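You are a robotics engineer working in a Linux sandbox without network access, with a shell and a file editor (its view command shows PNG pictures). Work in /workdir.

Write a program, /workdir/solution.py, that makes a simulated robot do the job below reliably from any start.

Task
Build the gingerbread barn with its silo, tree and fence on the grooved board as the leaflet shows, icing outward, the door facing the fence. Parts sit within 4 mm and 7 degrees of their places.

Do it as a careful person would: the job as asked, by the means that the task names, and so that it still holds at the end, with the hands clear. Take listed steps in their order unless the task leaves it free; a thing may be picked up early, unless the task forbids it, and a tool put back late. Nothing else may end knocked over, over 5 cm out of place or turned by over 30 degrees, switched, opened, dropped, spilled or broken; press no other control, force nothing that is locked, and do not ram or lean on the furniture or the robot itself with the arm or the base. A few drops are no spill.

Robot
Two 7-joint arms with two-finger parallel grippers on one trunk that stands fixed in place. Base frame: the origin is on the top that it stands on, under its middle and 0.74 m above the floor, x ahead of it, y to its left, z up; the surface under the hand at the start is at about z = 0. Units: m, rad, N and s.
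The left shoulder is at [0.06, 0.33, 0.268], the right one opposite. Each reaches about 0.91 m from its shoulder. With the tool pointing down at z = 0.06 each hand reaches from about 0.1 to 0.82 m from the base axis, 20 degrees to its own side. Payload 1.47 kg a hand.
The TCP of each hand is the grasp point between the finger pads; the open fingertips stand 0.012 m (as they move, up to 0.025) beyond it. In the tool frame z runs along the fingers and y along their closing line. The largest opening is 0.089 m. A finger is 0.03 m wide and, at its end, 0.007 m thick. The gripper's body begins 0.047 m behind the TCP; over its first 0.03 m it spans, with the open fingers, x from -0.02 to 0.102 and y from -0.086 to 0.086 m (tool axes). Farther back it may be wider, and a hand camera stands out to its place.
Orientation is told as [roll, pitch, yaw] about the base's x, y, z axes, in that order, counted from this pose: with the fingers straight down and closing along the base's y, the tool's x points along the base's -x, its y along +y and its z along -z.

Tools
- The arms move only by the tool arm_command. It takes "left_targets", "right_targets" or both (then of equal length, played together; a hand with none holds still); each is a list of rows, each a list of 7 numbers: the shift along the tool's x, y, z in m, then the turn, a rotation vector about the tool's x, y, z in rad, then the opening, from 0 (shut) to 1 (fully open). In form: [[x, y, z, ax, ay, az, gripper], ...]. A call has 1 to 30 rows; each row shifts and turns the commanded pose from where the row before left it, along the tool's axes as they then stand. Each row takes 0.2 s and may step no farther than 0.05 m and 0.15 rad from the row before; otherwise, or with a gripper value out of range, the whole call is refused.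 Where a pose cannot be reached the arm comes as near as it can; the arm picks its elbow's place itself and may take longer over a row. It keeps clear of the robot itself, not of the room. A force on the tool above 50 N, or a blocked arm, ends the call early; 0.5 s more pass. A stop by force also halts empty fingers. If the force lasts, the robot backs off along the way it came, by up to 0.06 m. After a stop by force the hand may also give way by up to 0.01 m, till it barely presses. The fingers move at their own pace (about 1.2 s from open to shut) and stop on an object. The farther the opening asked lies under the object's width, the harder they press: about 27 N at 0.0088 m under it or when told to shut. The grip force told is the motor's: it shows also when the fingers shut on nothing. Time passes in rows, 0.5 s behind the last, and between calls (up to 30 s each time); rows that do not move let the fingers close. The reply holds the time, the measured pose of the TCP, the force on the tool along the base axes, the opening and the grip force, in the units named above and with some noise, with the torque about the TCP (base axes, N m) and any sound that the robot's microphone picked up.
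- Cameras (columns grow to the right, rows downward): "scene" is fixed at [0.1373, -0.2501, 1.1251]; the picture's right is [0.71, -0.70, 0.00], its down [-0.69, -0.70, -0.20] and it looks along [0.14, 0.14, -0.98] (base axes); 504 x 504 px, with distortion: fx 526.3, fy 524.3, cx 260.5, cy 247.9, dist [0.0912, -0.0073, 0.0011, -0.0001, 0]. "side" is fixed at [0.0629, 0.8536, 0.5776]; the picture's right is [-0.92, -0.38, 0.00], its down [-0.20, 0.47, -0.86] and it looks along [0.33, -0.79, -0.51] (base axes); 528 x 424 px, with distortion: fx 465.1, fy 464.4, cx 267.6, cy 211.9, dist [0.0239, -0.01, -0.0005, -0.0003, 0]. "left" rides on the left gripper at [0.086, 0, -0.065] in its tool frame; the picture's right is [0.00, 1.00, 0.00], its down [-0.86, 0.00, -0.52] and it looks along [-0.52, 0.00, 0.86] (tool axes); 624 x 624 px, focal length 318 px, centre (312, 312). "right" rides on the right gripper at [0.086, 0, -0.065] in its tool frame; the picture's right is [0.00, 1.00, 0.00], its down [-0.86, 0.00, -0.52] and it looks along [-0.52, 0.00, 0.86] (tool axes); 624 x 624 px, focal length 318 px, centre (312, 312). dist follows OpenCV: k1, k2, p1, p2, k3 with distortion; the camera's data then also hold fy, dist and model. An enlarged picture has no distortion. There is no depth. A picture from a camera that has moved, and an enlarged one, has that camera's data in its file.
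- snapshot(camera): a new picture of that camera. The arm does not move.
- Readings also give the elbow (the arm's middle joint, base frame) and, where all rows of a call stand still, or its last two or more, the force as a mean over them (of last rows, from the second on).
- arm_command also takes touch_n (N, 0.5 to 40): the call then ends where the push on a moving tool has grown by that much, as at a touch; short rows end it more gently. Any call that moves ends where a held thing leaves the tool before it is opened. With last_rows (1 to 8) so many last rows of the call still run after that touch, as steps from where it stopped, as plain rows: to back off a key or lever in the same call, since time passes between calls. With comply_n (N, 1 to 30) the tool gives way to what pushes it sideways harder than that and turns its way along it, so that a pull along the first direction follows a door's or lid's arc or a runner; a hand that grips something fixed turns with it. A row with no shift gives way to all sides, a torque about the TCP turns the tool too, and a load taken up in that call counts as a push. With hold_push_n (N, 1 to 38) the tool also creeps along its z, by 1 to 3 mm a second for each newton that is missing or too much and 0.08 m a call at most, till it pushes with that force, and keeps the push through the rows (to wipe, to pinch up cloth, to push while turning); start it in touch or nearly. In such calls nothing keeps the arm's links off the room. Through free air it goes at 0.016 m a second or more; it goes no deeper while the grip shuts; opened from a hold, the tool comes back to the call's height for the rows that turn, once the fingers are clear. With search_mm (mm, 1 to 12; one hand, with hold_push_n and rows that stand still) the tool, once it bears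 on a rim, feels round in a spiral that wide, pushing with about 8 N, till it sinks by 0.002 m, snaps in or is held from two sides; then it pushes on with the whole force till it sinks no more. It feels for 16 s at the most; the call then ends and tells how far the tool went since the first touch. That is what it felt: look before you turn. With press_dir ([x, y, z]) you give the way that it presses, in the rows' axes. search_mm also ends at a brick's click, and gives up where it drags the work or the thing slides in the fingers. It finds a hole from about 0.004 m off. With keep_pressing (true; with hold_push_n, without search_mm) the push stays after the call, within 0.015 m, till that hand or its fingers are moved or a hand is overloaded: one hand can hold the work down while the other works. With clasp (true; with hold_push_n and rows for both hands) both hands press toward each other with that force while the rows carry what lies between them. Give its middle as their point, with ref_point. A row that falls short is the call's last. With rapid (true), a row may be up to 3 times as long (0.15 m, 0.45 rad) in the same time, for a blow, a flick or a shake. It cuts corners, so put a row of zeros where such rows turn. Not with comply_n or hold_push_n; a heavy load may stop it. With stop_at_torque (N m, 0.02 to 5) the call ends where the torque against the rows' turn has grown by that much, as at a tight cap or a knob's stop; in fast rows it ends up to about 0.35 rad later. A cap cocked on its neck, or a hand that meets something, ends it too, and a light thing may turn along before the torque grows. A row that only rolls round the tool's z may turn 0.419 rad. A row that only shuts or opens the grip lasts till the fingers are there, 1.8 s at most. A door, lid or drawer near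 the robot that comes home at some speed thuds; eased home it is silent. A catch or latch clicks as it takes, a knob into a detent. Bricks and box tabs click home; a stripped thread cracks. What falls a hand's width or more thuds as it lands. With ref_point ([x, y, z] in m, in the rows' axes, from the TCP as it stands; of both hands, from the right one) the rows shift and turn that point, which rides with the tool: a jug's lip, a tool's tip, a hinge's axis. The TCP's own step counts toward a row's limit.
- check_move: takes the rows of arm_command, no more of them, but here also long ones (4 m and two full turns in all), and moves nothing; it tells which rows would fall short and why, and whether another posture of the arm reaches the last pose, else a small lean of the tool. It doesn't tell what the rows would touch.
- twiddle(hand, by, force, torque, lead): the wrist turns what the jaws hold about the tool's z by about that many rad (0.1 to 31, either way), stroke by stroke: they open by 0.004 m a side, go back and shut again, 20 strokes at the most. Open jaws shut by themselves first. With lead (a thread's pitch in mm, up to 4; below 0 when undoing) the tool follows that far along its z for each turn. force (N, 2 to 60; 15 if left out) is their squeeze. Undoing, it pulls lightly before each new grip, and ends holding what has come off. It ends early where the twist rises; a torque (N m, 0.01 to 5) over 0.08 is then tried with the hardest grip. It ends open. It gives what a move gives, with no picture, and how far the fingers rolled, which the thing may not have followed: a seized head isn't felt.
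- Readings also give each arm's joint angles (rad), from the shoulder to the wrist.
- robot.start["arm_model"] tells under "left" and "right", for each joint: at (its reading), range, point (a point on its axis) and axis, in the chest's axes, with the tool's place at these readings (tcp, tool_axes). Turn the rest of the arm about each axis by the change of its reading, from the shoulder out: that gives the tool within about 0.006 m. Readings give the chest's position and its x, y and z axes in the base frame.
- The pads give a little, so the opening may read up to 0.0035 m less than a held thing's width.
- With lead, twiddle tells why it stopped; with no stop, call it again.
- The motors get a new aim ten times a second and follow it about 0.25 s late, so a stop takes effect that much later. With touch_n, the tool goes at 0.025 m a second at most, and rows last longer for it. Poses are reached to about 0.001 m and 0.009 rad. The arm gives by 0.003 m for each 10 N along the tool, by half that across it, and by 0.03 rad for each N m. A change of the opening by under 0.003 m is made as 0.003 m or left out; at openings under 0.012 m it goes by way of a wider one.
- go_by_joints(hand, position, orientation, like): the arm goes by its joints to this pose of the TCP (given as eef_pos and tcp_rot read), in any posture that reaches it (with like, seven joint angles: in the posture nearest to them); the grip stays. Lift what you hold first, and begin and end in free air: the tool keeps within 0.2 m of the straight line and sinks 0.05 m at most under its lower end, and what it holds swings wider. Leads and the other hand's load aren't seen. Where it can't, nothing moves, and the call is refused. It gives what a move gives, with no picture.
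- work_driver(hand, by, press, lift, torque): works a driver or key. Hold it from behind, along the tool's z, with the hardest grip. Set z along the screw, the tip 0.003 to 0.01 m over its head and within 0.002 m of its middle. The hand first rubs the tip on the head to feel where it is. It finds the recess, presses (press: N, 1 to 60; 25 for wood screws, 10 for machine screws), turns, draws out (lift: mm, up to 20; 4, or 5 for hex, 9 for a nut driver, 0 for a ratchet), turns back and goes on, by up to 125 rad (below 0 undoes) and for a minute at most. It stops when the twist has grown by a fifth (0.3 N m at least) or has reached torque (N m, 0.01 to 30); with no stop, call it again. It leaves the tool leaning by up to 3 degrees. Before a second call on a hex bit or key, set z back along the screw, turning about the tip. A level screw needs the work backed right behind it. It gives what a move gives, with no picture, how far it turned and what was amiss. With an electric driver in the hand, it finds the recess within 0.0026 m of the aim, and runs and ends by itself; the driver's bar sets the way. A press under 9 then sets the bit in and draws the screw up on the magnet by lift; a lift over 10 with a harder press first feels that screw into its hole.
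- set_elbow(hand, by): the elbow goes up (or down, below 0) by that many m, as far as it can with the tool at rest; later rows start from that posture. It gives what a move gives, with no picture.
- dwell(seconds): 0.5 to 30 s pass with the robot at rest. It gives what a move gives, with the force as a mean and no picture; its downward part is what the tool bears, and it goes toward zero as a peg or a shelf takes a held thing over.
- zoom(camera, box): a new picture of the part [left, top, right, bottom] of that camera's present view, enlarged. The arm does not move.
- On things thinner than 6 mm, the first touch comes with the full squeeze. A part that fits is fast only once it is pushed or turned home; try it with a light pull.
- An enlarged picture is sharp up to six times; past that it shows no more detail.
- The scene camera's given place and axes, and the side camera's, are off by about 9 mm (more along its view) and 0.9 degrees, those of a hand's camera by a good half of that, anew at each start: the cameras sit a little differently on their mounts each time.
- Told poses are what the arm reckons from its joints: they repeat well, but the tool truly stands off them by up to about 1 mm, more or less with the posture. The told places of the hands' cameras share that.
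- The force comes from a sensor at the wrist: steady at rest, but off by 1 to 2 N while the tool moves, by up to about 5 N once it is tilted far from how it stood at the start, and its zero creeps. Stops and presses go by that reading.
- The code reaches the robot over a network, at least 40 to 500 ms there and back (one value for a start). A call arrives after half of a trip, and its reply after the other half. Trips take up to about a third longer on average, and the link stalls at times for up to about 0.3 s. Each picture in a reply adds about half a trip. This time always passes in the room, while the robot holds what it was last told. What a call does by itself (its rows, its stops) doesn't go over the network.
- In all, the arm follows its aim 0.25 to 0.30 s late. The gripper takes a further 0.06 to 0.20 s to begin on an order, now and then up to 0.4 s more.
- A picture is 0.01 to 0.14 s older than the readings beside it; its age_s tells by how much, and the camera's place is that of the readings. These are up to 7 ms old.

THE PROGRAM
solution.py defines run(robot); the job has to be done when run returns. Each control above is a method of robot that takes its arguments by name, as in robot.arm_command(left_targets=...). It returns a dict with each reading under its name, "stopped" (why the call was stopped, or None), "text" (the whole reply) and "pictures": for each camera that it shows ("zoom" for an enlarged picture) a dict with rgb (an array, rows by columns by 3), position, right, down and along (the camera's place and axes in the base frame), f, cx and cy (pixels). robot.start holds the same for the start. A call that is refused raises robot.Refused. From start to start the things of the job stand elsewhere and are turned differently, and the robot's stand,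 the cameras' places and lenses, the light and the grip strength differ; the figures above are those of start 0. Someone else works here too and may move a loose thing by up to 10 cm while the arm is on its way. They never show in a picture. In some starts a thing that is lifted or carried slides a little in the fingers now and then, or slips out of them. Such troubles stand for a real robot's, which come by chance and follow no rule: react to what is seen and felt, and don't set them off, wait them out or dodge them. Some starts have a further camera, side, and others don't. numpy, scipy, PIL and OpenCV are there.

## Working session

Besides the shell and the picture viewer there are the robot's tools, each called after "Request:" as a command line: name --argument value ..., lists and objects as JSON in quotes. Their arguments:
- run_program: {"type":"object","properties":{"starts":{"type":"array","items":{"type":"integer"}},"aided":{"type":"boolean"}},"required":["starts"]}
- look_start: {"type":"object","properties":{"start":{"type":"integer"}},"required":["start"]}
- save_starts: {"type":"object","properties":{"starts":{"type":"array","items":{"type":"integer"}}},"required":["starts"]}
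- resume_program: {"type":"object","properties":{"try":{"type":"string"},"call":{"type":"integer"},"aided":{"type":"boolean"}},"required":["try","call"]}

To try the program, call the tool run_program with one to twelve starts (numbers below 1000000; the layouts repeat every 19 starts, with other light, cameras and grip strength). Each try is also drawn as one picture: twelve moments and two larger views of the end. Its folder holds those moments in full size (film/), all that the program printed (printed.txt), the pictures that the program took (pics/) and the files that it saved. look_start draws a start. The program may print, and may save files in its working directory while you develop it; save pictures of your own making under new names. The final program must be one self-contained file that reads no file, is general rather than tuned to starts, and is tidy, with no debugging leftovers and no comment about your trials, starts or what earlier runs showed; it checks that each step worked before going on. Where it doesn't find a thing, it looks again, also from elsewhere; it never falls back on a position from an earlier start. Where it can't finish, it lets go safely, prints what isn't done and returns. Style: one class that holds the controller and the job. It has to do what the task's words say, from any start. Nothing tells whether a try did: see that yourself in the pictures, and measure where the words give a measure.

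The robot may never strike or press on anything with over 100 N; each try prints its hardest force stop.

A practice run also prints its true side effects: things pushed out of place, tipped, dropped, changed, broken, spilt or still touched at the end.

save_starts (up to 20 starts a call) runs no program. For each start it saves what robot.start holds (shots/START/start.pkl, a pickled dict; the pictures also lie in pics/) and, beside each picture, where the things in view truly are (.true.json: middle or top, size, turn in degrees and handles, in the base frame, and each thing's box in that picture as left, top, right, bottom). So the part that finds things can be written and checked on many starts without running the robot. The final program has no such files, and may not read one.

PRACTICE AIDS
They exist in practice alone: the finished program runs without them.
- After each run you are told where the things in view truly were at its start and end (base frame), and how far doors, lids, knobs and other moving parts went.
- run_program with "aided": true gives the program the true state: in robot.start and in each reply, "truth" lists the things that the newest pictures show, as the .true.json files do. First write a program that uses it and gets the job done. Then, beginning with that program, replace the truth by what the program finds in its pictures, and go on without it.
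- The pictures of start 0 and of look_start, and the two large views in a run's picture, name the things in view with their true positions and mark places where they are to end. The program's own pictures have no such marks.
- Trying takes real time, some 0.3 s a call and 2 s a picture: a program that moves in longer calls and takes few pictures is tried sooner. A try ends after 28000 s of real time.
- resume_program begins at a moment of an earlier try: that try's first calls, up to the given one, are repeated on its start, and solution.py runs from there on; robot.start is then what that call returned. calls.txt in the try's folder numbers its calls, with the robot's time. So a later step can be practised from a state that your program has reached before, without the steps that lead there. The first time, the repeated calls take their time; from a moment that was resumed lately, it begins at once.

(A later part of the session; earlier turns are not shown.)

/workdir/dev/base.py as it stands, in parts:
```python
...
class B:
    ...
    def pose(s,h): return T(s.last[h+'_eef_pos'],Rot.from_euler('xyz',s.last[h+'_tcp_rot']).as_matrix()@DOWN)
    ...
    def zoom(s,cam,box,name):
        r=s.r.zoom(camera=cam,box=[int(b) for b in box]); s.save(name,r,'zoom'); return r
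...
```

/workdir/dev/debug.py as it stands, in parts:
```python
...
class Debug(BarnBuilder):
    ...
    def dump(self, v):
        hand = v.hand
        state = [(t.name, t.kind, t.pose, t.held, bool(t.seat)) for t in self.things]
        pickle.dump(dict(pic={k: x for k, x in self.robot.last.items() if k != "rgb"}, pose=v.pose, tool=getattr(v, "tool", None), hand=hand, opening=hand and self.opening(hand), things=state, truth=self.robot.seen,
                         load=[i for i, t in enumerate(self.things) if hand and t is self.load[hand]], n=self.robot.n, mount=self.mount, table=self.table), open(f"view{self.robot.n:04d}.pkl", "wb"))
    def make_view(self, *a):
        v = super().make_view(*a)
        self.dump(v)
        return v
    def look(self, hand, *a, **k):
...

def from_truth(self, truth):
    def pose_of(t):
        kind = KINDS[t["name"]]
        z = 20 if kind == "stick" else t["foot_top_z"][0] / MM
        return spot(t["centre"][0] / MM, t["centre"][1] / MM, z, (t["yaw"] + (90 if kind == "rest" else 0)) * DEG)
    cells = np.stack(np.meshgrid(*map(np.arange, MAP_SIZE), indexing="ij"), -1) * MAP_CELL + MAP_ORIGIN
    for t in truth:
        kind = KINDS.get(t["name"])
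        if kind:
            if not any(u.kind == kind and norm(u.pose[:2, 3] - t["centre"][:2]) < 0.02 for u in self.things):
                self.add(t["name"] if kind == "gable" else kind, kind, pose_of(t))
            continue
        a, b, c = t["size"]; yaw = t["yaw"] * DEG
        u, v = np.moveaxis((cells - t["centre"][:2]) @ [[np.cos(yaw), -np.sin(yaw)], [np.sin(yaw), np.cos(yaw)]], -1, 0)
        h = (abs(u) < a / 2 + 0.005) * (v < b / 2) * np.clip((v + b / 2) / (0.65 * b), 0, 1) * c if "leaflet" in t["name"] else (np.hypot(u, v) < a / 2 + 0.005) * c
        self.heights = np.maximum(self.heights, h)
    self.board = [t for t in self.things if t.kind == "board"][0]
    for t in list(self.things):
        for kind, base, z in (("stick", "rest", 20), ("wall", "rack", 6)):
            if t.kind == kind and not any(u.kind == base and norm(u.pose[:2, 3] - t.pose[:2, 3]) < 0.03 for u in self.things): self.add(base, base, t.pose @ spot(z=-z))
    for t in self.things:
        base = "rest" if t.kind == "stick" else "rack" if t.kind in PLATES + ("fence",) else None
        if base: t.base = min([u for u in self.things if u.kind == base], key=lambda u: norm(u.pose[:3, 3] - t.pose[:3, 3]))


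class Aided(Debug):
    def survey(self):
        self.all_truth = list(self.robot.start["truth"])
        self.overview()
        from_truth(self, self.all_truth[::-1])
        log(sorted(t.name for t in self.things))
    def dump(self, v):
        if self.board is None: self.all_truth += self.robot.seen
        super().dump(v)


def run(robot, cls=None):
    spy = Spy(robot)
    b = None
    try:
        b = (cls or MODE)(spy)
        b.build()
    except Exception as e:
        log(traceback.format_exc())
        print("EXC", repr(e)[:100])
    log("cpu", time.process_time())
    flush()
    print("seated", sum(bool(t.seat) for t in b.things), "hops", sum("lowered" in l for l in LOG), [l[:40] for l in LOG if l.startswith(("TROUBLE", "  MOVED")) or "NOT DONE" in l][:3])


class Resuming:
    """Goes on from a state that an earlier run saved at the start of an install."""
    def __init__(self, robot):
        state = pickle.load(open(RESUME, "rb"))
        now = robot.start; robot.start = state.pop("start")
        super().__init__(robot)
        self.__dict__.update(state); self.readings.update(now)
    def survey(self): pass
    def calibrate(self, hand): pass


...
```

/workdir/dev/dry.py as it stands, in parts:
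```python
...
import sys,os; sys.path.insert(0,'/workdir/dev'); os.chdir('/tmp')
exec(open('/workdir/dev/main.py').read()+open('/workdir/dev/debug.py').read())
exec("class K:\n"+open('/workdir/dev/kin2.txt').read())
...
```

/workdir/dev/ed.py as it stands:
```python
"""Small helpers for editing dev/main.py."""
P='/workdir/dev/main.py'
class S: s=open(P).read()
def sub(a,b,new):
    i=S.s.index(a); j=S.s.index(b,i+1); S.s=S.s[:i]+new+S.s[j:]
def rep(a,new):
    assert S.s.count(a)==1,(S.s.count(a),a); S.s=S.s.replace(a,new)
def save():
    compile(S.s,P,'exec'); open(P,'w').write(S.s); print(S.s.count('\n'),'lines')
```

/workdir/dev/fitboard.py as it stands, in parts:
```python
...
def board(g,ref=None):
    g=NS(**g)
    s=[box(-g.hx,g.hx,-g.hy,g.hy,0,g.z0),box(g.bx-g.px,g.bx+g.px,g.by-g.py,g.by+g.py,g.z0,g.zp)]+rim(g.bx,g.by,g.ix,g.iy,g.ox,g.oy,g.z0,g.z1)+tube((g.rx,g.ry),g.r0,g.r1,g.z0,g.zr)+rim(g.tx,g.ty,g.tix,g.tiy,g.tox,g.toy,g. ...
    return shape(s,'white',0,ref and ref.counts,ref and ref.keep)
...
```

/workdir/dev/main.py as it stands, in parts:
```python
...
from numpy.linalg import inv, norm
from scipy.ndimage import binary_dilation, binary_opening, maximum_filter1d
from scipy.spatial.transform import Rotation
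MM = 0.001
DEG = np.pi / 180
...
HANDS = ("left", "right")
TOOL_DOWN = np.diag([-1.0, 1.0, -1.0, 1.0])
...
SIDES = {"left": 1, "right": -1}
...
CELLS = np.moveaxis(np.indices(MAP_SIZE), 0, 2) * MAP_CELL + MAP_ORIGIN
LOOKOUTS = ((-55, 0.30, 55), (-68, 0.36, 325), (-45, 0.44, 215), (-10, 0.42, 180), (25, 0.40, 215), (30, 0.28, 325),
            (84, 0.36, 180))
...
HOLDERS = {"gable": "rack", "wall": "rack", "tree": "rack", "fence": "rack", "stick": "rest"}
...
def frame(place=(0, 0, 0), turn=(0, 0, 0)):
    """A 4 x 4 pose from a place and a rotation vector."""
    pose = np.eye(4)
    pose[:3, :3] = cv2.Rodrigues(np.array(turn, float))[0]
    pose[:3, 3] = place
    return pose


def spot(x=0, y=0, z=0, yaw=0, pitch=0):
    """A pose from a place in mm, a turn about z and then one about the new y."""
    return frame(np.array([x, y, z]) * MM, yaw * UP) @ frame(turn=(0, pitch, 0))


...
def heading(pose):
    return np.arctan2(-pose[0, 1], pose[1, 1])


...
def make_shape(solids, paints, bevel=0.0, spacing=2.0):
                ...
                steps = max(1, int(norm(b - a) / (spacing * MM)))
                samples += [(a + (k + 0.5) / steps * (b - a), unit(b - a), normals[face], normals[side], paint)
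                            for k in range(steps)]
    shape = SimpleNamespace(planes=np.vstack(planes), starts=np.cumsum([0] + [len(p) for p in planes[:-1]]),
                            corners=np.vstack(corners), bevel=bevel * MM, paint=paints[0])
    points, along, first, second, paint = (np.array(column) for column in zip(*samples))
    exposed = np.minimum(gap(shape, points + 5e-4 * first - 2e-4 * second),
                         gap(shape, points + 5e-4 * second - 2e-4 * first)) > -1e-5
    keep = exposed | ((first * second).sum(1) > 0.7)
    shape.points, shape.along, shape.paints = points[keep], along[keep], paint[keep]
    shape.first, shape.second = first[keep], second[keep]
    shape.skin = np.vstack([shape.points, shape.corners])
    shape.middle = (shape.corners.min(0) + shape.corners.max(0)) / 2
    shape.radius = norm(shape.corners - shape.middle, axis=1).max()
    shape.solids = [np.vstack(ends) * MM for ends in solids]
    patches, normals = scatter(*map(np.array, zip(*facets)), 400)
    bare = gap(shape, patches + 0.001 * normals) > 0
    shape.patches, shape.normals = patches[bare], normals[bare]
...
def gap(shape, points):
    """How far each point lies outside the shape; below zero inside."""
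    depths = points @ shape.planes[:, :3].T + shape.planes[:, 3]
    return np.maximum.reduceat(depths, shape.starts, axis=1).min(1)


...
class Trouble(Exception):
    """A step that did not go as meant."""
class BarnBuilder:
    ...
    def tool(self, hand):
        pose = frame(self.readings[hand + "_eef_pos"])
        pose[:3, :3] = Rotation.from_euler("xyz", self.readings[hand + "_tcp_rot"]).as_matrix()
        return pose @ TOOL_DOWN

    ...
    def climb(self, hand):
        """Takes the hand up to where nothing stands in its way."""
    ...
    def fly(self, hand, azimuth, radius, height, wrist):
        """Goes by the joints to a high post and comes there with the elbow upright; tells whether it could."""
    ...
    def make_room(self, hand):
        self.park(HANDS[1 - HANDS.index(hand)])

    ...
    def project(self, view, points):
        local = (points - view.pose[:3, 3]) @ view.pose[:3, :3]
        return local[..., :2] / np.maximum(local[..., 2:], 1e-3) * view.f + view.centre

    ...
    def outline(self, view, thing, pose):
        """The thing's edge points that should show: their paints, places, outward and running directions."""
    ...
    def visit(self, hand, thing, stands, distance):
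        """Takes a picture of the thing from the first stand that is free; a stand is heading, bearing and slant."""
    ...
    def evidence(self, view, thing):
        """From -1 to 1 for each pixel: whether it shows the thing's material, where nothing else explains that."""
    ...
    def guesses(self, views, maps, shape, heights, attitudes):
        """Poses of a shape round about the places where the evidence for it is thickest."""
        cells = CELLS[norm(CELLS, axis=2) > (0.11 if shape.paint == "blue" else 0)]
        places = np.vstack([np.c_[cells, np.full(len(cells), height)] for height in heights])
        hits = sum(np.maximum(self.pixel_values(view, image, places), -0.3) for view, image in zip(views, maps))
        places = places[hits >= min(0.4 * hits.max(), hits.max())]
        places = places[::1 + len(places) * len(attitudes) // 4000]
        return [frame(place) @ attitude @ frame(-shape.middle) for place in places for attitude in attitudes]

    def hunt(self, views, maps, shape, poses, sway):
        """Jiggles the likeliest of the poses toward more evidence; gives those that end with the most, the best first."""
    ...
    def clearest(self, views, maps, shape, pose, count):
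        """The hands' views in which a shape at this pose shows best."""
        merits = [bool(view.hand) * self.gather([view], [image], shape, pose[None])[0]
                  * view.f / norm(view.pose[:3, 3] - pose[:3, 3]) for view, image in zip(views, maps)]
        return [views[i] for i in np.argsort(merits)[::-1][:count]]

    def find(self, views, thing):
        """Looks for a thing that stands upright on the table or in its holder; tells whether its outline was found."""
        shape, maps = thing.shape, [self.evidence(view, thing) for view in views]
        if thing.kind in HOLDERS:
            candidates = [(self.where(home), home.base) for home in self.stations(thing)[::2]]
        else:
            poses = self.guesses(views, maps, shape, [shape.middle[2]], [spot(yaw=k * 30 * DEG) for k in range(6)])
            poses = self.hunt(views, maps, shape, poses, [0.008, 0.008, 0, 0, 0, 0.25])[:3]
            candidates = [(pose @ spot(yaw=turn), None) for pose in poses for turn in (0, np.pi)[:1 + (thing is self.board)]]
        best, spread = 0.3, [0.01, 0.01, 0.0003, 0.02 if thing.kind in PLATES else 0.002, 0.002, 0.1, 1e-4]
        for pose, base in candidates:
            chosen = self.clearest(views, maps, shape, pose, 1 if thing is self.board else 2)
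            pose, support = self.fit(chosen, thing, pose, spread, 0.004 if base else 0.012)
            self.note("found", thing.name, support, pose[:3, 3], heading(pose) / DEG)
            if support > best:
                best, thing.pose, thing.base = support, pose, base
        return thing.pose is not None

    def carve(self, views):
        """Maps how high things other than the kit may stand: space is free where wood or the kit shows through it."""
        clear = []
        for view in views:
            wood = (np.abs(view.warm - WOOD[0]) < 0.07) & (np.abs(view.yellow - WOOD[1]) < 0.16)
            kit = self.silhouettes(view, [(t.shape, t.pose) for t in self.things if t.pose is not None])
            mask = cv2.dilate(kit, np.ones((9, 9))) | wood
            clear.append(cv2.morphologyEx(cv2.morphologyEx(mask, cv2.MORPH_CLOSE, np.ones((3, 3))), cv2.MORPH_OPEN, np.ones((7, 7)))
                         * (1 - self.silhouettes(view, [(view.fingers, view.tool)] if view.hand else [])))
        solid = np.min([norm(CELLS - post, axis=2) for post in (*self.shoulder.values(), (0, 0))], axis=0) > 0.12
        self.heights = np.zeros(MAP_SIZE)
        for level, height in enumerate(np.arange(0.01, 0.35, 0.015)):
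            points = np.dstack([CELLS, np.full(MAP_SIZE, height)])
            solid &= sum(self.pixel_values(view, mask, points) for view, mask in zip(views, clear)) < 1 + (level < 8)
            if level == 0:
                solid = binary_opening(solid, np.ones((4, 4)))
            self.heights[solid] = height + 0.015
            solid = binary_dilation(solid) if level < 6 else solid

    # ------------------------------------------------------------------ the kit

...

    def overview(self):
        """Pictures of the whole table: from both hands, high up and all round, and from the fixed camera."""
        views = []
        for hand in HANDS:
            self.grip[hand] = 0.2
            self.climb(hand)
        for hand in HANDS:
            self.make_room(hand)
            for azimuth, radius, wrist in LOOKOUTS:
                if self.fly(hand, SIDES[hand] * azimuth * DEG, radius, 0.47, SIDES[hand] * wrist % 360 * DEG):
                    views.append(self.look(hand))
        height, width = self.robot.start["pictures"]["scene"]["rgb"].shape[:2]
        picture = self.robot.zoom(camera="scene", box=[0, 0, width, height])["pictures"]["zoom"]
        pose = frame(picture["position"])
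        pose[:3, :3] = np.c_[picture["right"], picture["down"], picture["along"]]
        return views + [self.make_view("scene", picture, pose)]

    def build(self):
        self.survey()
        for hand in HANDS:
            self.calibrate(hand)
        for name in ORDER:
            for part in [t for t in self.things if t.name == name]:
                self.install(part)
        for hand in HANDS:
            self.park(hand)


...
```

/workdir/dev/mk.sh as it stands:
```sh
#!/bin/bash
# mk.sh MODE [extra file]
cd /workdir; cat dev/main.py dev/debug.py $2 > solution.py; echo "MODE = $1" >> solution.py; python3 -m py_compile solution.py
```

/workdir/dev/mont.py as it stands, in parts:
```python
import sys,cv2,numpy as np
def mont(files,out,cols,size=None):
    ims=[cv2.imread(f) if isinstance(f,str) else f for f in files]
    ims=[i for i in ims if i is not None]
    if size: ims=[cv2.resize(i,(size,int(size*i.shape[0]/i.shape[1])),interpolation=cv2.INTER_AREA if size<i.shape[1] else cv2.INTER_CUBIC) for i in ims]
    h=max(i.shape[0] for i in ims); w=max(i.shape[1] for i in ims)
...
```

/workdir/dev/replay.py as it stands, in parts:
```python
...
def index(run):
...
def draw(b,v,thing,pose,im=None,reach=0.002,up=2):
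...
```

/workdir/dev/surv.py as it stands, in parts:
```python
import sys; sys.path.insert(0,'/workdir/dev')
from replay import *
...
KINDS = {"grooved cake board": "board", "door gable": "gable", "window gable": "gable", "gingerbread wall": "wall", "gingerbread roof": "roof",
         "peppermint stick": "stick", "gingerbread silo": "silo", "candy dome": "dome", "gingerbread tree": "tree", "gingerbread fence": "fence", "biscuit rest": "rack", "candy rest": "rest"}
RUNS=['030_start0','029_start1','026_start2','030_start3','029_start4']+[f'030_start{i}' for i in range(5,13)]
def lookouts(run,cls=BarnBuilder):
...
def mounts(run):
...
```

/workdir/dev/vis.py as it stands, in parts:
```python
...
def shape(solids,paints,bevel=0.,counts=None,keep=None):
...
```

View /tmp/m.png

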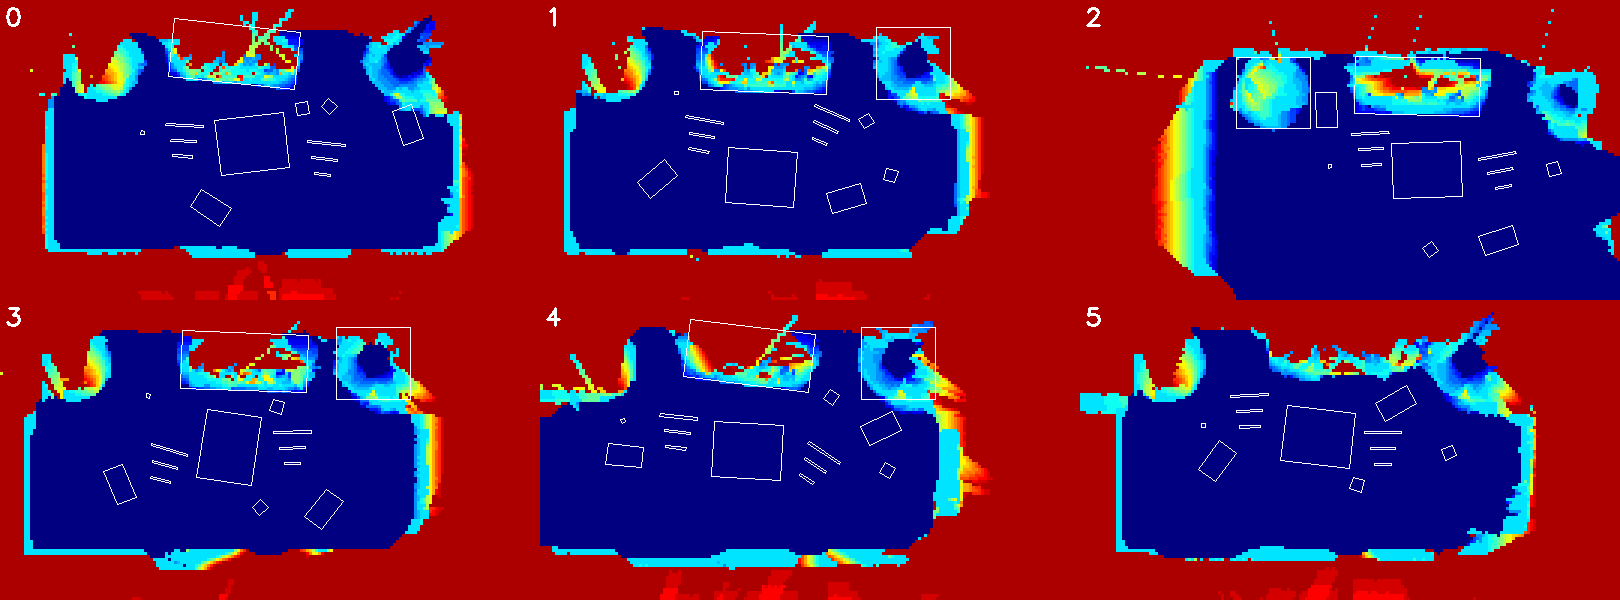

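```bash
cd /workdir/dev && cat > /tmp/t2.py <<'E'
import sys; sys.path.insert(0,'/workdir/dev')
from surv import *
from mont import mont
class B(BarnBuilder):
    def note(self,*w): self.notes.append(w)
    def fit(self,views,thing,pose,*a,**k):
        r=super().fit(views,thing,pose,*a,**k); self.fits.append((views,r)); return r
ims=[]
for n,kind in [(3,'dome'),(6,'rest'),(9,'rest'),(10,'roof')]:
    run=RUNS[n]
    b,vs,truth=lookouts(run,B); M=mounts(run)
    for v in vs:
        if v.hand: v.pose=v.tool@M[v.hand]
    for th in b.things:
        b.notes=[]; b.fits=[]; b.find(vs,th)
        if th.kind==kind: break
    print(n,b.notes)
    views,(pose,s)=b.fits[0]
    for v in views:
        im=draw(b,v,th,pose,up=4); c=(b.project(v,pose[:3,3])*4).astype(int); c=np.clip(c,220,624*4-220)
        ims.append(im[c[1]-220:c[1]+220,c[0]-220:c[0]+220])
mont(ims,'/tmp/m.png',4,440)
E
python3 /tmp/t2.py | sed 's/np.float64//g' | cut -c1-400
```

```text
3 [('hunted', (3.3798043956464423)), ('found', 'dome', (0.0), array([ 0.44, -0.03,  0.  ]), (149.3912075044691)), ('found', 'dome', (0.0), array([ 0.44, -0.03,  0.  ]), (98.72356773705796)), ('found', 'dome', (0.0), array([ 0.44, -0.03,  0.  ]), (-11.310989858126883))]
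6 [('hunted', (0.4868519756885095)), ('found', 'rest', (0.13398692810457516), array([-0.15,  0.07, -0.  ]), (81.84942993195301)), ('found', 'rest', (0.13398692810457516), array([-0.16,  0.07, -0.  ]), (81.81854090699491)), ('found', 'rest', (0.16993464052287582), array([-0.14,  0.07,  0.  ]), (89.64627071213943))]
9 [('hunted', (0.5723000274591924)), ('found', 'rest', (0.21705426356589147), array([-0.21, -0.04,  0.  ]), (85.00945046616155)), ('found', 'rest', (0.14285714285714285), array([-0.17, -0.05, -0.  ]), (69.03965395419564)), ('found', 'rest', (0.22972972972972974), array([-0.17, -0.05, -0.  ]), (90.67201210229372))]
10 [('hunted', (2.1719834467998402)), ('found', 'roof', (0.2604166666666667), array([ 0.32, -0.49,  0.  ]), (-1.538076041434597)), ('found', 'roof', (0.2552083333333333), array([ 0.32, -0.49,  0.  ]), (-1.5225117309706333)), ('found', 'roof', (0.2552083333333333), array([ 0.32, -0.49,  0.  ]), (-1.554148290678843))]
```

View /tmp/m.png

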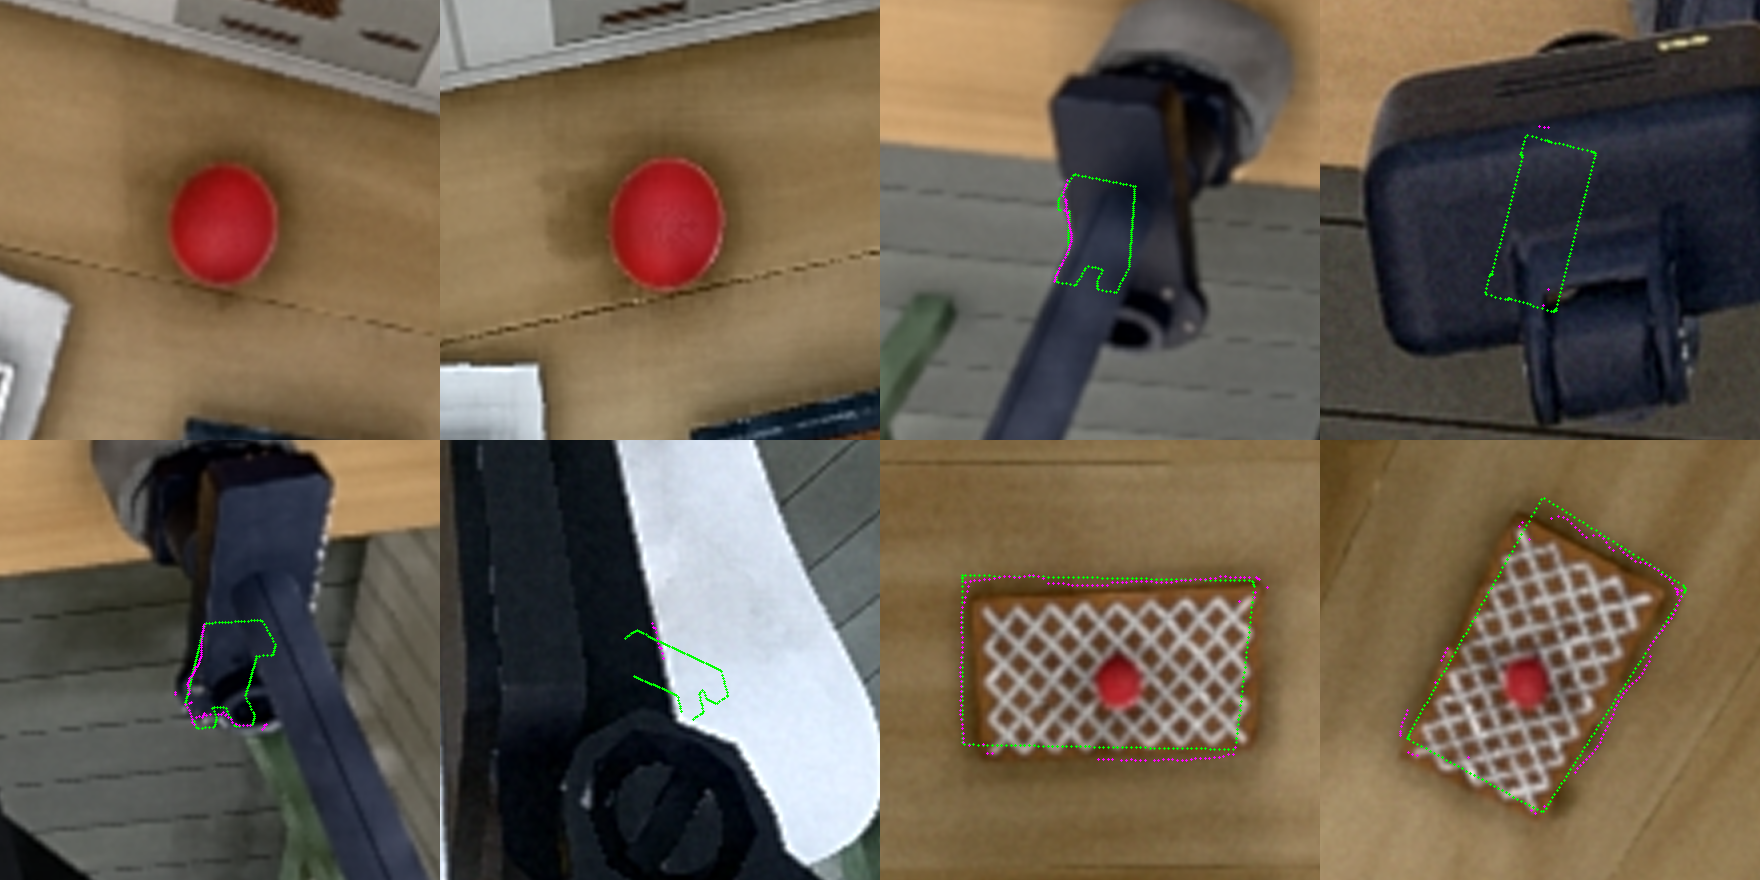

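```bash
cd /workdir/dev && cat > /tmp/t2.py <<'E'
import sys; sys.path.insert(0,'/workdir/dev')
from surv import *
b,vs,truth=lookouts(RUNS[3]); M=mounts(RUNS[3])
for v in vs:
    if v.hand: v.pose=v.tool@M[v.hand]
for th in b.things:
    b.find(vs,th)
    if th.kind=='dome': break
P=spot(440,-30)
for v in vs[:9]: 
    n=len(b.outline(v,th,P)[1]); keep=b.things; b.things=[]; m=len(b.outline(v,th,P)[1]); b.things=keep
    print(n,m,end=' | ')
print()
for t in b.things:
    if t.pose is not None:
        keep=b.things; b.things=[t]; print(t.kind,t.pose[:3,3],len(b.outline(vs[1],th,P)[1])); b.things=keep
maps=[b.evidence(v,th) for v in vs]
ps=b.hunt(vs,maps,th.shape,b.guesses(vs,maps,th.shape,[.015],[np.eye(4)]),[0.008, 0.008, 0, 0, 0, 0.25])
print(ps[0]); ch=b.clearest(vs,maps,th.shape,ps[0],2); print(b.fit(ch,th,ps[0],[0.01, 0.01, 0.0003, 0.002, 0.002, 0.1, 1e-4],0.012)); print([len(b.outline(v,th,ps[0])[1]) for v in ch],[[k for k,v in enumerate(vs) if v is c] for c in ch])
E
python3 /tmp/t2.py
```

```text
60 60 | 0 0 | 52 52 | 72 72 | 46 46 | 80 80 | 58 58 | 0 0 | 48 48 | 
board [ 0.3   0.13 -0.  ] 0
rack [ 0.3  -0.08  0.  ] 0
rack [ 0.25  0.34 -0.  ] 0
rest [0.47 0.4  0.  ] 0
stick [0.47 0.4  0.02] 0
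gable [ 0.35 -0.08  0.01] 0
gable [0.29 0.33 0.01] 0
wall [0.24 0.35 0.01] 0
wall [ 0.3  -0.08  0.01] 0
tree [ 0.25 -0.08  0.01] 0
fence [0.19 0.36 0.01] 0
[[ 0.94  0.33  0.    0.44]
 [-0.33  0.94  0.   -0.03]
 [ 0.    0.    1.   -0.  ]
 [ 0.    0.    0.    1.  ]]
(array([[ 0.94,  0.33,  0.  ,  0.44],
       [-0.33,  0.94,  0.  , -0.03],
       [ 0.  ,  0.  ,  1.  , -0.  ],
       [ 0.  ,  0.  ,  0.  ,  1.  ]]), np.float64(0.0))
[0, 0] [[1], [7]]
```

```bash
cd /workdir/dev && cat > /tmp/e.py <<'E'
import sys; sys.path.insert(0,'/workdir/dev')
from ed import *
rep('''    keep = exposed | ((first * second).sum(1) > 0.7)
''','''    keep = exposed | ((first * second).sum(1) > 0.7) | ((paint == "red") & (gap(shape, points + 5e-4 * second) > 1e-4))
''')
rep('''        cells = CELLS[norm(CELLS, axis=2) > (0.11 if shape.paint == "blue" else 0)]
''','''        cells = CELLS[norm(CELLS - MAST, axis=2) > (0.2 if shape.paint == "blue" else 0)]
''')
rep('''WOOD = ''','''MAST = np.array([-0.08, 0])
WOOD = ''')
rep('''        best, spread = 0.3,''','''        best, spread = 0.2,''')
rep('''            solid = binary_dilation(solid) if level < 6 else solid
''','''            solid = binary_dilation(solid) if level < 6 else solid
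        self.heights = grey_closing(self.heights, (5, 5))
''')
rep("binary_opening, maximum_filter1d","binary_opening, grey_closing, maximum_filter1d")
sub('''    def overview(self):''','''    def build(self):''','''    def overview(self, swing):
        """Pictures of the whole table: from both hands, high up and all round, and from the fixed camera."""
        views = []
        for hand in HANDS:
            self.grip[hand] = 0.2
            self.climb(hand)
        for hand in HANDS:
            self.make_room(hand)
            for azimuth, radius, wrist in LOOKOUTS:
                if self.fly(hand, SIDES[hand] * (azimuth + swing) * DEG, radius, 0.47,
                            SIDES[hand] * (wrist - 2 * swing) % 360 * DEG):
                    views.append(self.look(hand))
        height, width = self.robot.start["pictures"]["scene"]["rgb"].shape[:2]
        picture = self.robot.zoom(camera="scene", box=[0, 0, width, height])["pictures"]["zoom"]
        pose = frame(picture["position"])
        pose[:3, :3] = np.c_[picture["right"], picture["down"], picture["along"]]
        return views + [self.make_view("scene", picture, pose)]

    def close_ups(self, thing, bearings):
        """Slanted pictures of a thing from about these bearings, by the hand that has the easier way."""
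        tool = frame(thing.pose[:3, 3]) @ TOOL_DOWN
        hand = min(HANDS, key=lambda h: abs(norm(tool[:2, 3] - self.shoulder[h]) - 0.36))
        self.make_room(hand)
        self.grip[hand] = 0.2
        views = [self.visit(hand, thing, [(bearing + (180 + turn) * DEG, bearing + aside * DEG, slant * DEG)
                                          for slant in (36, 24, 48) for aside in (0, 35, -35, 60, -60)
                                          for turn in (aside, aside + 40, aside - 40)], 0.27) for bearing in bearings]
        return [view for view in views if view]

    def survey(self):
        """Looks over the table, again from elsewhere if need be, till every thing of the kit is found."""
        for swing in (0, 14, -8):
            views = self.overview(swing)
            if self.board.pose is None:
                if not self.find(views, self.board):
                    continue
                self.carve(views)
                for hand in HANDS:
                    self.calibrate(hand)
            for view in views[:-1]:
                view.pose = view.tool @ self.mount[view.hand]
            seen = self.fit(views[-1:], self.board, self.board.pose, [0.02, 0.02] + [1e-4] * 3 + [0.03, 1e-4], 0.025)[0]
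            views[-1].pose = self.board.pose @ inv(seen) @ views[-1].pose
            for thing in self.things:
                if thing.pose is None and self.find(views, thing) and thing.kind == "rack":
                    views += self.close_ups(thing, heading(thing.pose) + np.array([90, -90]) * DEG)
            self.carve(views)
            if all(thing.pose is not None for thing in self.things):
                return
        raise Trouble("the " + ", ".join(t.name for t in self.things if t.pose is None) + " cannot be found")

''')
rep('''        self.survey()
        for hand in HANDS:
            self.calibrate(hand)
''','''        self.survey()
''')
save()
E
python3 /tmp/e.py
python3 - <<'E'
s=open('/workdir/dev/debug.py').read()
i=s.index('def from_truth'); j=s.index('def run(robot, cls')
s=s[:i]+'''def from_truth(self, truth):
    def pose_of(t):
        kind = KINDS[t["name"]]
        z = 20 if kind == "stick" else t["foot_top_z"][0] / MM
        return spot(t["centre"][0] / MM, t["centre"][1] / MM, z, (t["yaw"] + (90 if kind == "rest" else 0)) * DEG)
    def add(name, kind, pose):
        if not any(u.kind == kind and u.pose is not None and norm(u.pose[:2, 3] - pose[:2, 3]) < 0.03 for u in self.things):
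            t = [u for u in self.things if u.kind == kind and u.pose is None][0]; t.name, t.pose = name, pose
    for t in truth:
        kind = KINDS.get(t["name"])
        if kind:
            add(t["name"] if kind == "gable" else kind, kind, pose_of(t))
            continue
        a, b, c = t["size"]; yaw = t["yaw"] * DEG
        u, v = np.moveaxis((CELLS - t["centre"][:2]) @ [[np.cos(yaw), -np.sin(yaw)], [np.sin(yaw), np.cos(yaw)]], -1, 0)
        h = (abs(u) < a / 2 + 0.005) * (v < b / 2) * np.clip((v + b / 2) / (0.65 * b), 0, 1) * c if "leaflet" in t["name"] else (np.hypot(u, v) < a / 2 + 0.005) * c
        self.heights = np.maximum(self.heights, h)
    for t in list(self.things):
        for kind, base, z in (("stick", "rest", 20), ("wall", "rack", 6)):
            if t.kind == kind: add(base, base, t.pose @ spot(z=-z))
    for t in self.things:
        if t.kind in HOLDERS: t.base = min([u for u in self.things if u.kind == HOLDERS[t.kind]], key=lambda u: norm(u.pose[:3, 3] - t.pose[:3, 3]))


class SurveyOnly(Debug):
    def build(self):
        self.survey()
        save_state(self, "end")


def save_state(self, name):
    state = {k: v for k, v in self.__dict__.items() if k not in ("robot", "hand_shapes")}
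    state["start"] = {k: v for k, v in self.robot.start.items()}
    pickle.dump(state, open(f"state{self.robot.n:04d}_{name.replace(' ', '_')}.pkl", "wb"))


'''+s[j:s.index('class Resuming')]
open('/workdir/dev/debug.py','w').write(s)
E
./mk.sh SurveyOnly
cat > /tmp/t2.py <<'E'
import sys; sys.path.insert(0,'/workdir/dev')
from surv import *
for run in RUNS[:6]:
    b,vs,truth=lookouts(run)
    v=vs[-1]; t=[t for t in truth if 'board' in t['name']][0]; P=spot(*np.array(t['centre'][:2])*1000,0,t['yaw']*DEG)
    seen,s=b.fit([v],b.board,P,[0.02, 0.02] + [1e-4] * 3 + [0.03, 1e-4], 0.025); print((seen-P)[:3,3]*1000,s)
E
python3 /tmp/t2.py
```

```text
1130 lines
[  0.91 -20.27   0.  ] 0.3524962178517398
[ 13.84 -13.06   0.06] 0.6573373676248109
[-15.02  -7.11  -0.01] 0.3918305597579425
[ -8.43 -17.34  -0.05] 0.3835098335854766
[ 5.98 -7.77 -0.02] 0.3313161875945537
[13.05  5.06  0.06] 0.35627836611195157
```

Request:
run_program --starts '[0,2,9,11,13,17]'

```text
start 0: the program ran to its end; ended at 198 s after 116 calls; force stops 0; side effects: none; picture: runs/033_start0/film.png
truly, at the start (base frame, m): grooved cake board middle [0.315, 0.054, 0.01], turned -83.0 degrees; door gable middle [0.377, 0.279, 0.055], turned -94.0 degrees; window gable middle [0.317, -0.193, 0.055], turned -96.0 degrees; gingerbread wall middle [0.325, 0.282, 0.034], turned -94.0 degrees; gingerbread roof middle [0.103, 0.193, 0.012], turned -34.0 degrees; gingerbread wall middle [0.265, -0.187, 0.034], turned -96.0 degrees; gingerbread roof middle [0.378, -0.464, 0.012], turned -71.0 degrees; peppermint stick middle [0.353, 0.419, 0.02], turned 170.0 degrees; gingerbread silo middle [0.439, -0.202, 0.043], turned -44.0 degrees; candy dome middle [0.434, -0.113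, 0.015], turned -171.0 degrees; gingerbread tree middle [0.214, -0.181, 0.044], turned -96.0 degrees; gingerbread fence middle [0.274, 0.286, 0.025], turned -94.0 degrees; gingerbread leaflet middle [0.614, 0.113, 0.133], turned -96.0 degrees; biscuit rest middle [0.265, -0.187, 0.009], turned -96.0 degrees; biscuit rest middle [0.325, 0.282, 0.009], turned -94.0 degrees; mixing bowl middle [0.585, -0.45, 0.058], turned -90.0 degrees
truly, at the end (base frame, m): grooved cake board middle [0.315, 0.054, 0.01], turned -83.0 degrees; door gable middle [0.377, 0.279, 0.055], turned -94.0 degrees; window gable middle [0.317, -0.193, 0.055], turned -96.0 degrees; gingerbread wall middle [0.325, 0.282, 0.034], turned -94.0 degrees; gingerbread roof middle [0.103, 0.193, 0.012], turned -34.0 degrees; gingerbread wall middle [0.265, -0.187, 0.034], turned -96.0 degrees; gingerbread roof middle [0.378, -0.464, 0.012], turned -71.0 degrees; peppermint stick middle [0.353, 0.419, 0.02], turned 170.0 degrees; gingerbread silo middle [0.439, -0.202, 0.043], turned -44.0 degrees; candy dome middle [0.434, -0.113, 0.015], turned -171.0 degrees; gingerbread tree middle [0.214, -0.181, 0.044], turned -96.0 degrees; gingerbread fence middle [0.274, 0.286, 0.025], turned -94.0 degrees; biscuit rest middle [0.325, 0.282, 0.009], turned -94.0 degrees; candy rest middle [0.353, 0.419, 0.01], turned -100.0 degrees; gingerbread leaflet middle [0.614, 0.113, 0.133], turned -96.0 degrees; enamel dough pan middle [0.585, 0.55, 0.038], turned -90.0 degrees
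seated 0 hops 0 []

start 2: the program ran to its end; ended at 325 s after 189 calls; force stops 0; side effects: none; picture: runs/033_start2/film.png
truly, at the start (base frame, m): grooved cake board middle [0.228, -0.262, 0.01], turned 92.0 degrees; door gable middle [0.35, -0.072, 0.055], turned -87.0 degrees; window gable middle [0.275, -0.496, 0.055], turned -79.0 degrees; gingerbread wall middle [0.298, -0.075, 0.034], turned -87.0 degrees; gingerbread roof middle [0.428, 0.073, 0.012], turned -89.0 degrees; gingerbread wall middle [0.224, -0.506, 0.034], turned -79.0 degrees; gingerbread roof middle [-0.007, -0.501, 0.012], turned -162.0 degrees; peppermint stick middle [0.241, 0.062, 0.02], turned -177.0 degrees; gingerbread silo middle [-0.036, -0.274, 0.043], turned -50.0 degrees; candy dome middle [0.231, -0.684, 0.015], turned 15.0 degrees; gingerbread tree middle [0.172, -0.516, 0.044], turned -79.0 degrees; gingerbread fence middle [0.246, -0.077, 0.025], turned -87.0 degrees; gingerbread leaflet middle [0.508, -0.23, 0.133], turned -91.0 degrees; biscuit rest middle [0.298, -0.075, 0.009], turned -87.0 degrees; candy rest middle [0.241, 0.062, 0.01], turned -87.0 degrees; biscuit rest middle [0.224, -0.506, 0.009], turned -79.0 degrees
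truly, at the end (base frame, m): grooved cake board middle [0.228, -0.262, 0.01], turned 92.0 degrees; door gable middle [0.35, -0.072, 0.055], turned -87.0 degrees; window gable middle [0.275, -0.496, 0.055], turned -79.0 degrees; gingerbread wall middle [0.298, -0.075, 0.034], turned -87.0 degrees; gingerbread roof middle [0.428, 0.073, 0.012], turned -89.0 degrees; gingerbread wall middle [0.224, -0.506, 0.034], turned -79.0 degrees; gingerbread roof middle [-0.007, -0.501, 0.012], turned -162.0 degrees; peppermint stick middle [0.241, 0.062, 0.02], turned -177.0 degrees; gingerbread silo middle [-0.036, -0.274, 0.043], turned -50.0 degrees; candy dome middle [0.231, -0.684, 0.015], turned 15.0 degrees; gingerbread tree middle [0.172, -0.516, 0.044], turned -79.0 degrees; gingerbread fence middle [0.246, -0.077, 0.025], turned -87.0 degrees
seated 0 hops 0 []

start 9: the program ran to its end; ended at 200 s after 118 calls; force stops 0; side effects: none; picture: runs/033_start9/film.png
truly, at the start (base frame, m): grooved cake board middle [0.283, 0.128, 0.01], turned 10.0 degrees; door gable middle [0.271, 0.371, 0.055], turned -66.0 degrees; window gable middle [0.275, -0.067, 0.055], turned -86.0 degrees; gingerbread wall middle [0.223, 0.349, 0.034], turned -66.0 degrees; gingerbread roof middle [0.276, 0.597, 0.012], turned -73.0 degrees; gingerbread wall middle [0.223, -0.07, 0.034], turned -86.0 degrees; gingerbread roof middle [0.271, -0.294, 0.012], turned 117.0 degrees; peppermint stick middle [0.381, 0.439, 0.02], turned 157.0 degrees; gingerbread silo middle [0.5, -0.088, 0.043], turned 123.0 degrees; candy dome middle [0.506, -0.182, 0.015], turned 79.0 degrees; gingerbread tree middle [0.171, -0.074, 0.044], turned -86.0 degrees; gingerbread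 fence middle [0.176, 0.328, 0.025], turned -66.0 degrees; gingerbread leaflet middle [0.567, 0.247, 0.133], turned -94.0 degrees; biscuit rest middle [0.223, -0.07, 0.009], turned -86.0 degrees; biscuit rest middle [0.223, 0.349, 0.009], turned -66.0 degrees; mixing bowl middle [0.585, -0.35, 0.058], turned -90.0 degrees
truly, at the end (base frame, m): grooved cake board middle [0.283, 0.128, 0.01], turned 10.0 degrees; door gable middle [0.271, 0.371, 0.055], turned -66.0 degrees; window gable middle [0.275, -0.067, 0.055], turned -86.0 degrees; gingerbread wall middle [0.223, 0.349, 0.034], turned -66.0 degrees; gingerbread roof middle [0.276, 0.597, 0.012], turned -73.0 degrees; gingerbread wall middle [0.223, -0.07, 0.034], turned -86.0 degrees; gingerbread roof middle [0.271, -0.294, 0.012], turned 117.0 degrees; peppermint stick middle [0.381, 0.439, 0.02], turned 157.0 degrees; gingerbread silo middle [0.5, -0.088, 0.043], turned 123.0 degrees; candy dome middle [0.506, -0.182, 0.015], turned 79.0 degrees; gingerbread tree middle [0.171, -0.074, 0.044], turned -86.0 degrees; gingerbread fence middle [0.176, 0.328, 0.025], turned -66.0 degrees; biscuit rest middle [0.223, 0.349, 0.009], turned -66.0 degrees; candy rest middle [0.381, 0.439, 0.01], turned -113.0 degrees; gingerbread leaflet middle [0.567, 0.247, 0.133], turned -94.0 degrees; enamel dough pan middle [0.585, 0.65, 0.038], turned -90.0 degrees
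seated 0 hops 0 []

start 11: the program ran to its end; ended at 210 s after 126 calls; force stops 0; side effects: none; picture: runs/033_start11/film.png
truly, at the start (base frame, m): grooved cake board middle [0.235, 0.149, 0.01], turned -81.0 degrees; door gable middle [0.296, 0.397, 0.055], turned -96.0 degrees; window gable middle [0.247, -0.115, 0.055], turned -112.0 degrees; gingerbread wall middle [0.244, 0.403, 0.034], turned -96.0 degrees; gingerbread roof middle [0.17, 0.579, 0.012], turned 138.0 degrees; gingerbread wall middle [0.199, -0.096, 0.034], turned -112.0 degrees; gingerbread roof middle [0.249, -0.252, 0.012], turned -54.0 degrees; peppermint stick middle [0.292, 0.548, 0.02], turned -154.0 degrees; gingerbread silo middle [0.405, 0.055, 0.043], turned -108.0 degrees; candy dome middle [0.36, -0.026, 0.015], turned 126.0 degrees; gingerbread tree middle [0.151, -0.076, 0.044], turned -112.0 degrees; gingerbread fence middle [0.192, 0.408, 0.025], turned -96.0 degrees; biscuit rest middle [0.199, -0.096, 0.009], turned -112.0 degrees; gingerbread leaflet middle [0.573, 0.185, 0.133], turned -88.0 degrees; candy rest middle [0.292, 0.548, 0.01], turned -64.0 degrees; mixing bowl middle [0.535, -0.35, 0.058], turned -90.0 degrees
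truly, at the end (base frame, m): grooved cake board middle [0.235, 0.149, 0.01], turned -81.0 degrees; door gable middle [0.296, 0.397, 0.055], turned -96.0 degrees; window gable middle [0.247, -0.115, 0.055], turned -112.0 degrees; gingerbread wall middle [0.244, 0.403, 0.034], turned -96.0 degrees; gingerbread roof middle [0.17, 0.579, 0.012], turned 138.0 degrees; gingerbread wall middle [0.199, -0.096, 0.034], turned -112.0 degrees; gingerbread roof middle [0.249, -0.252, 0.012], turned -54.0 degrees; peppermint stick middle [0.292, 0.548, 0.02], turned -154.0 degrees; gingerbread silo middle [0.405, 0.055, 0.043], turned -108.0 degrees; candy dome middle [0.36, -0.026, 0.015], turned 126.0 degrees; gingerbread tree middle [0.151, -0.076, 0.044], turned -112.0 degrees; gingerbread fence middle [0.192, 0.408, 0.025], turned -96.0 degrees; biscuit rest middle [0.244, 0.403, 0.009], turned -96.0 degrees; candy rest middle [0.292, 0.548, 0.01], turned -64.0 degrees; gingerbread leaflet middle [0.573, 0.185, 0.133], turned -88.0 degrees; enamel dough pan middle [0.535, 0.65, 0.038], turned -90.0 degrees
seated 0 hops 0 []

start 13: the program ran to its end; ended at 248 s after 131 calls; force stops 0; side effects: none; picture: runs/033_start13/film.png
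truly, at the start (base frame, m): grooved cake board middle [0.359, 0.217, 0.01], turned -172.0 degrees; door gable middle [0.3, 0.403, 0.055], turned -89.0 degrees; window gable middle [0.233, 0.01, 0.055], turned -69.0 degrees; gingerbread wall middle [0.248, 0.403, 0.034], turned -89.0 degrees; gingerbread roof middle [0.249, 0.562, 0.012], turned 54.0 degrees; gingerbread wall middle [0.185, -0.009, 0.034], turned -69.0 degrees; gingerbread roof middle [0.381, -0.123, 0.012], turned -161.0 degrees; peppermint stick middle [0.492, 0.471, 0.02], turned -175.0 degrees; gingerbread silo middle [0.372, -0.229, 0.043], turned 100.0 degrees; candy dome middle [0.376, -0.004, 0.015], turned -27.0 degrees; gingerbread tree middle [0.137, -0.028, 0.044], turned -69.0 degrees; gingerbread fence middle [0.196, 0.402, 0.025], turned -89.0 degrees; candy rest middle [0.492, 0.471, 0.01], turned -85.0 degrees; biscuit rest middle [0.248, 0.403, 0.009], turned -89.0 degrees; gingerbread leaflet middle [0.629, 0.19, 0.133], turned -88.0 degrees; enamel dough pan middle [0.585, 0.7, 0.038], turned -90.0 degrees
truly, at the end (base frame, m): grooved cake board middle [0.359, 0.217, 0.01], turned -172.0 degrees; door gable middle [0.3, 0.403, 0.055], turned -89.0 degrees; window gable middle [0.233, 0.01, 0.055], turned -69.0 degrees; gingerbread wall middle [0.248, 0.403, 0.034], turned -89.0 degrees; gingerbread roof middle [0.249, 0.562, 0.012], turned 54.0 degrees; gingerbread wall middle [0.185, -0.009, 0.034], turned -69.0 degrees; gingerbread roof middle [0.381, -0.123, 0.012], turned -161.0 degrees; peppermint stick middle [0.492, 0.471, 0.02], turned -175.0 degrees; gingerbread silo middle [0.372, -0.229, 0.043], turned 100.0 degrees; candy dome middle [0.376, -0.004, 0.015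], turned -27.0 degrees; gingerbread tree middle [0.137, -0.028, 0.044], turned -69.0 degrees; gingerbread fence middle [0.196, 0.402, 0.025], turned -89.0 degrees; biscuit rest middle [0.248, 0.403, 0.009], turned -89.0 degrees; candy rest middle [0.492, 0.471, 0.01], turned -85.0 degrees; gingerbread leaflet middle [0.629, 0.19, 0.133], turned -88.0 degrees; enamel dough pan middle [0.585, 0.7, 0.038], turned -90.0 degrees
seated 0 hops 0 []

start 17: the program ran to its end; ended at 230 s after 119 calls; force stops 0; side effects: none; picture: runs/033_start17/film.png
truly, at the start (base frame, m): grooved cake board middle [0.213, 0.078, 0.01], turned -5.0 degrees; door gable middle [0.326, 0.298, 0.055], turned -70.0 degrees; window gable middle [0.335, -0.15, 0.055], turned -115.0 degrees; gingerbread wall middle [0.277, 0.28, 0.034], turned -70.0 degrees; gingerbread roof middle [0.188, 0.558, 0.012], turned -174.0 degrees; gingerbread wall middle [0.287, -0.128, 0.034], turned -115.0 degrees; gingerbread roof middle [0.36, -0.317, 0.012], turned 136.0 degrees; peppermint stick middle [0.413, 0.513, 0.02], turned -155.0 degrees; gingerbread silo middle [0.367, -0.446, 0.043], turned 80.0 degrees; candy dome middle [0.411, -0.12, 0.015], turned 7.0 degrees; gingerbread tree middle [0.24, -0.106, 0.044], turned -115.0 degrees; gingerbread fence middle [0.228, 0.263, 0.025], turned -70.0 degrees; gingerbread leaflet middle [0.602, 0.057, 0.133], turned -86.0 degrees; mixing bowl middle [0.585, -0.4, 0.058], turned -90.0 degrees; biscuit rest middle [0.287, -0.128, 0.009], turned -115.0 degrees; biscuit rest middle [0.277, 0.28, 0.009], turned -70.0 degrees
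truly, at the end (base frame, m): grooved cake board middle [0.213, 0.078, 0.01], turned -5.0 degrees; door gable middle [0.326, 0.298, 0.055], turned -70.0 degrees; window gable middle [0.335, -0.15, 0.055], turned -115.0 degrees; gingerbread wall middle [0.277, 0.28, 0.034], turned -70.0 degrees; gingerbread roof middle [0.188, 0.558, 0.012], turned -174.0 degrees; gingerbread wall middle [0.287, -0.128, 0.034], turned -115.0 degrees; gingerbread roof middle [0.36, -0.317, 0.012], turned 136.0 degrees; peppermint stick middle [0.413, 0.513, 0.02], turned -155.0 degrees; gingerbread silo middle [0.367, -0.446, 0.043], turned 80.0 degrees; candy dome middle [0.411, -0.12, 0.015], turned 7.0 degrees; gingerbread tree middle [0.24, -0.106, 0.044], turned -115.0 degrees; gingerbread fence middle [0.228, 0.263, 0.025], turned -70.0 degrees; biscuit rest middle [0.277, 0.28, 0.009], turned -70.0 degrees; candy rest middle [0.413, 0.513, 0.01], turned -65.0 degrees; gingerbread leaflet middle [0.602, 0.057, 0.133], turned -86.0 degrees; enamel dough pan middle [0.585, 0.6, 0.038], turned -90.0 degrees
seated 0 hops 0 []
```

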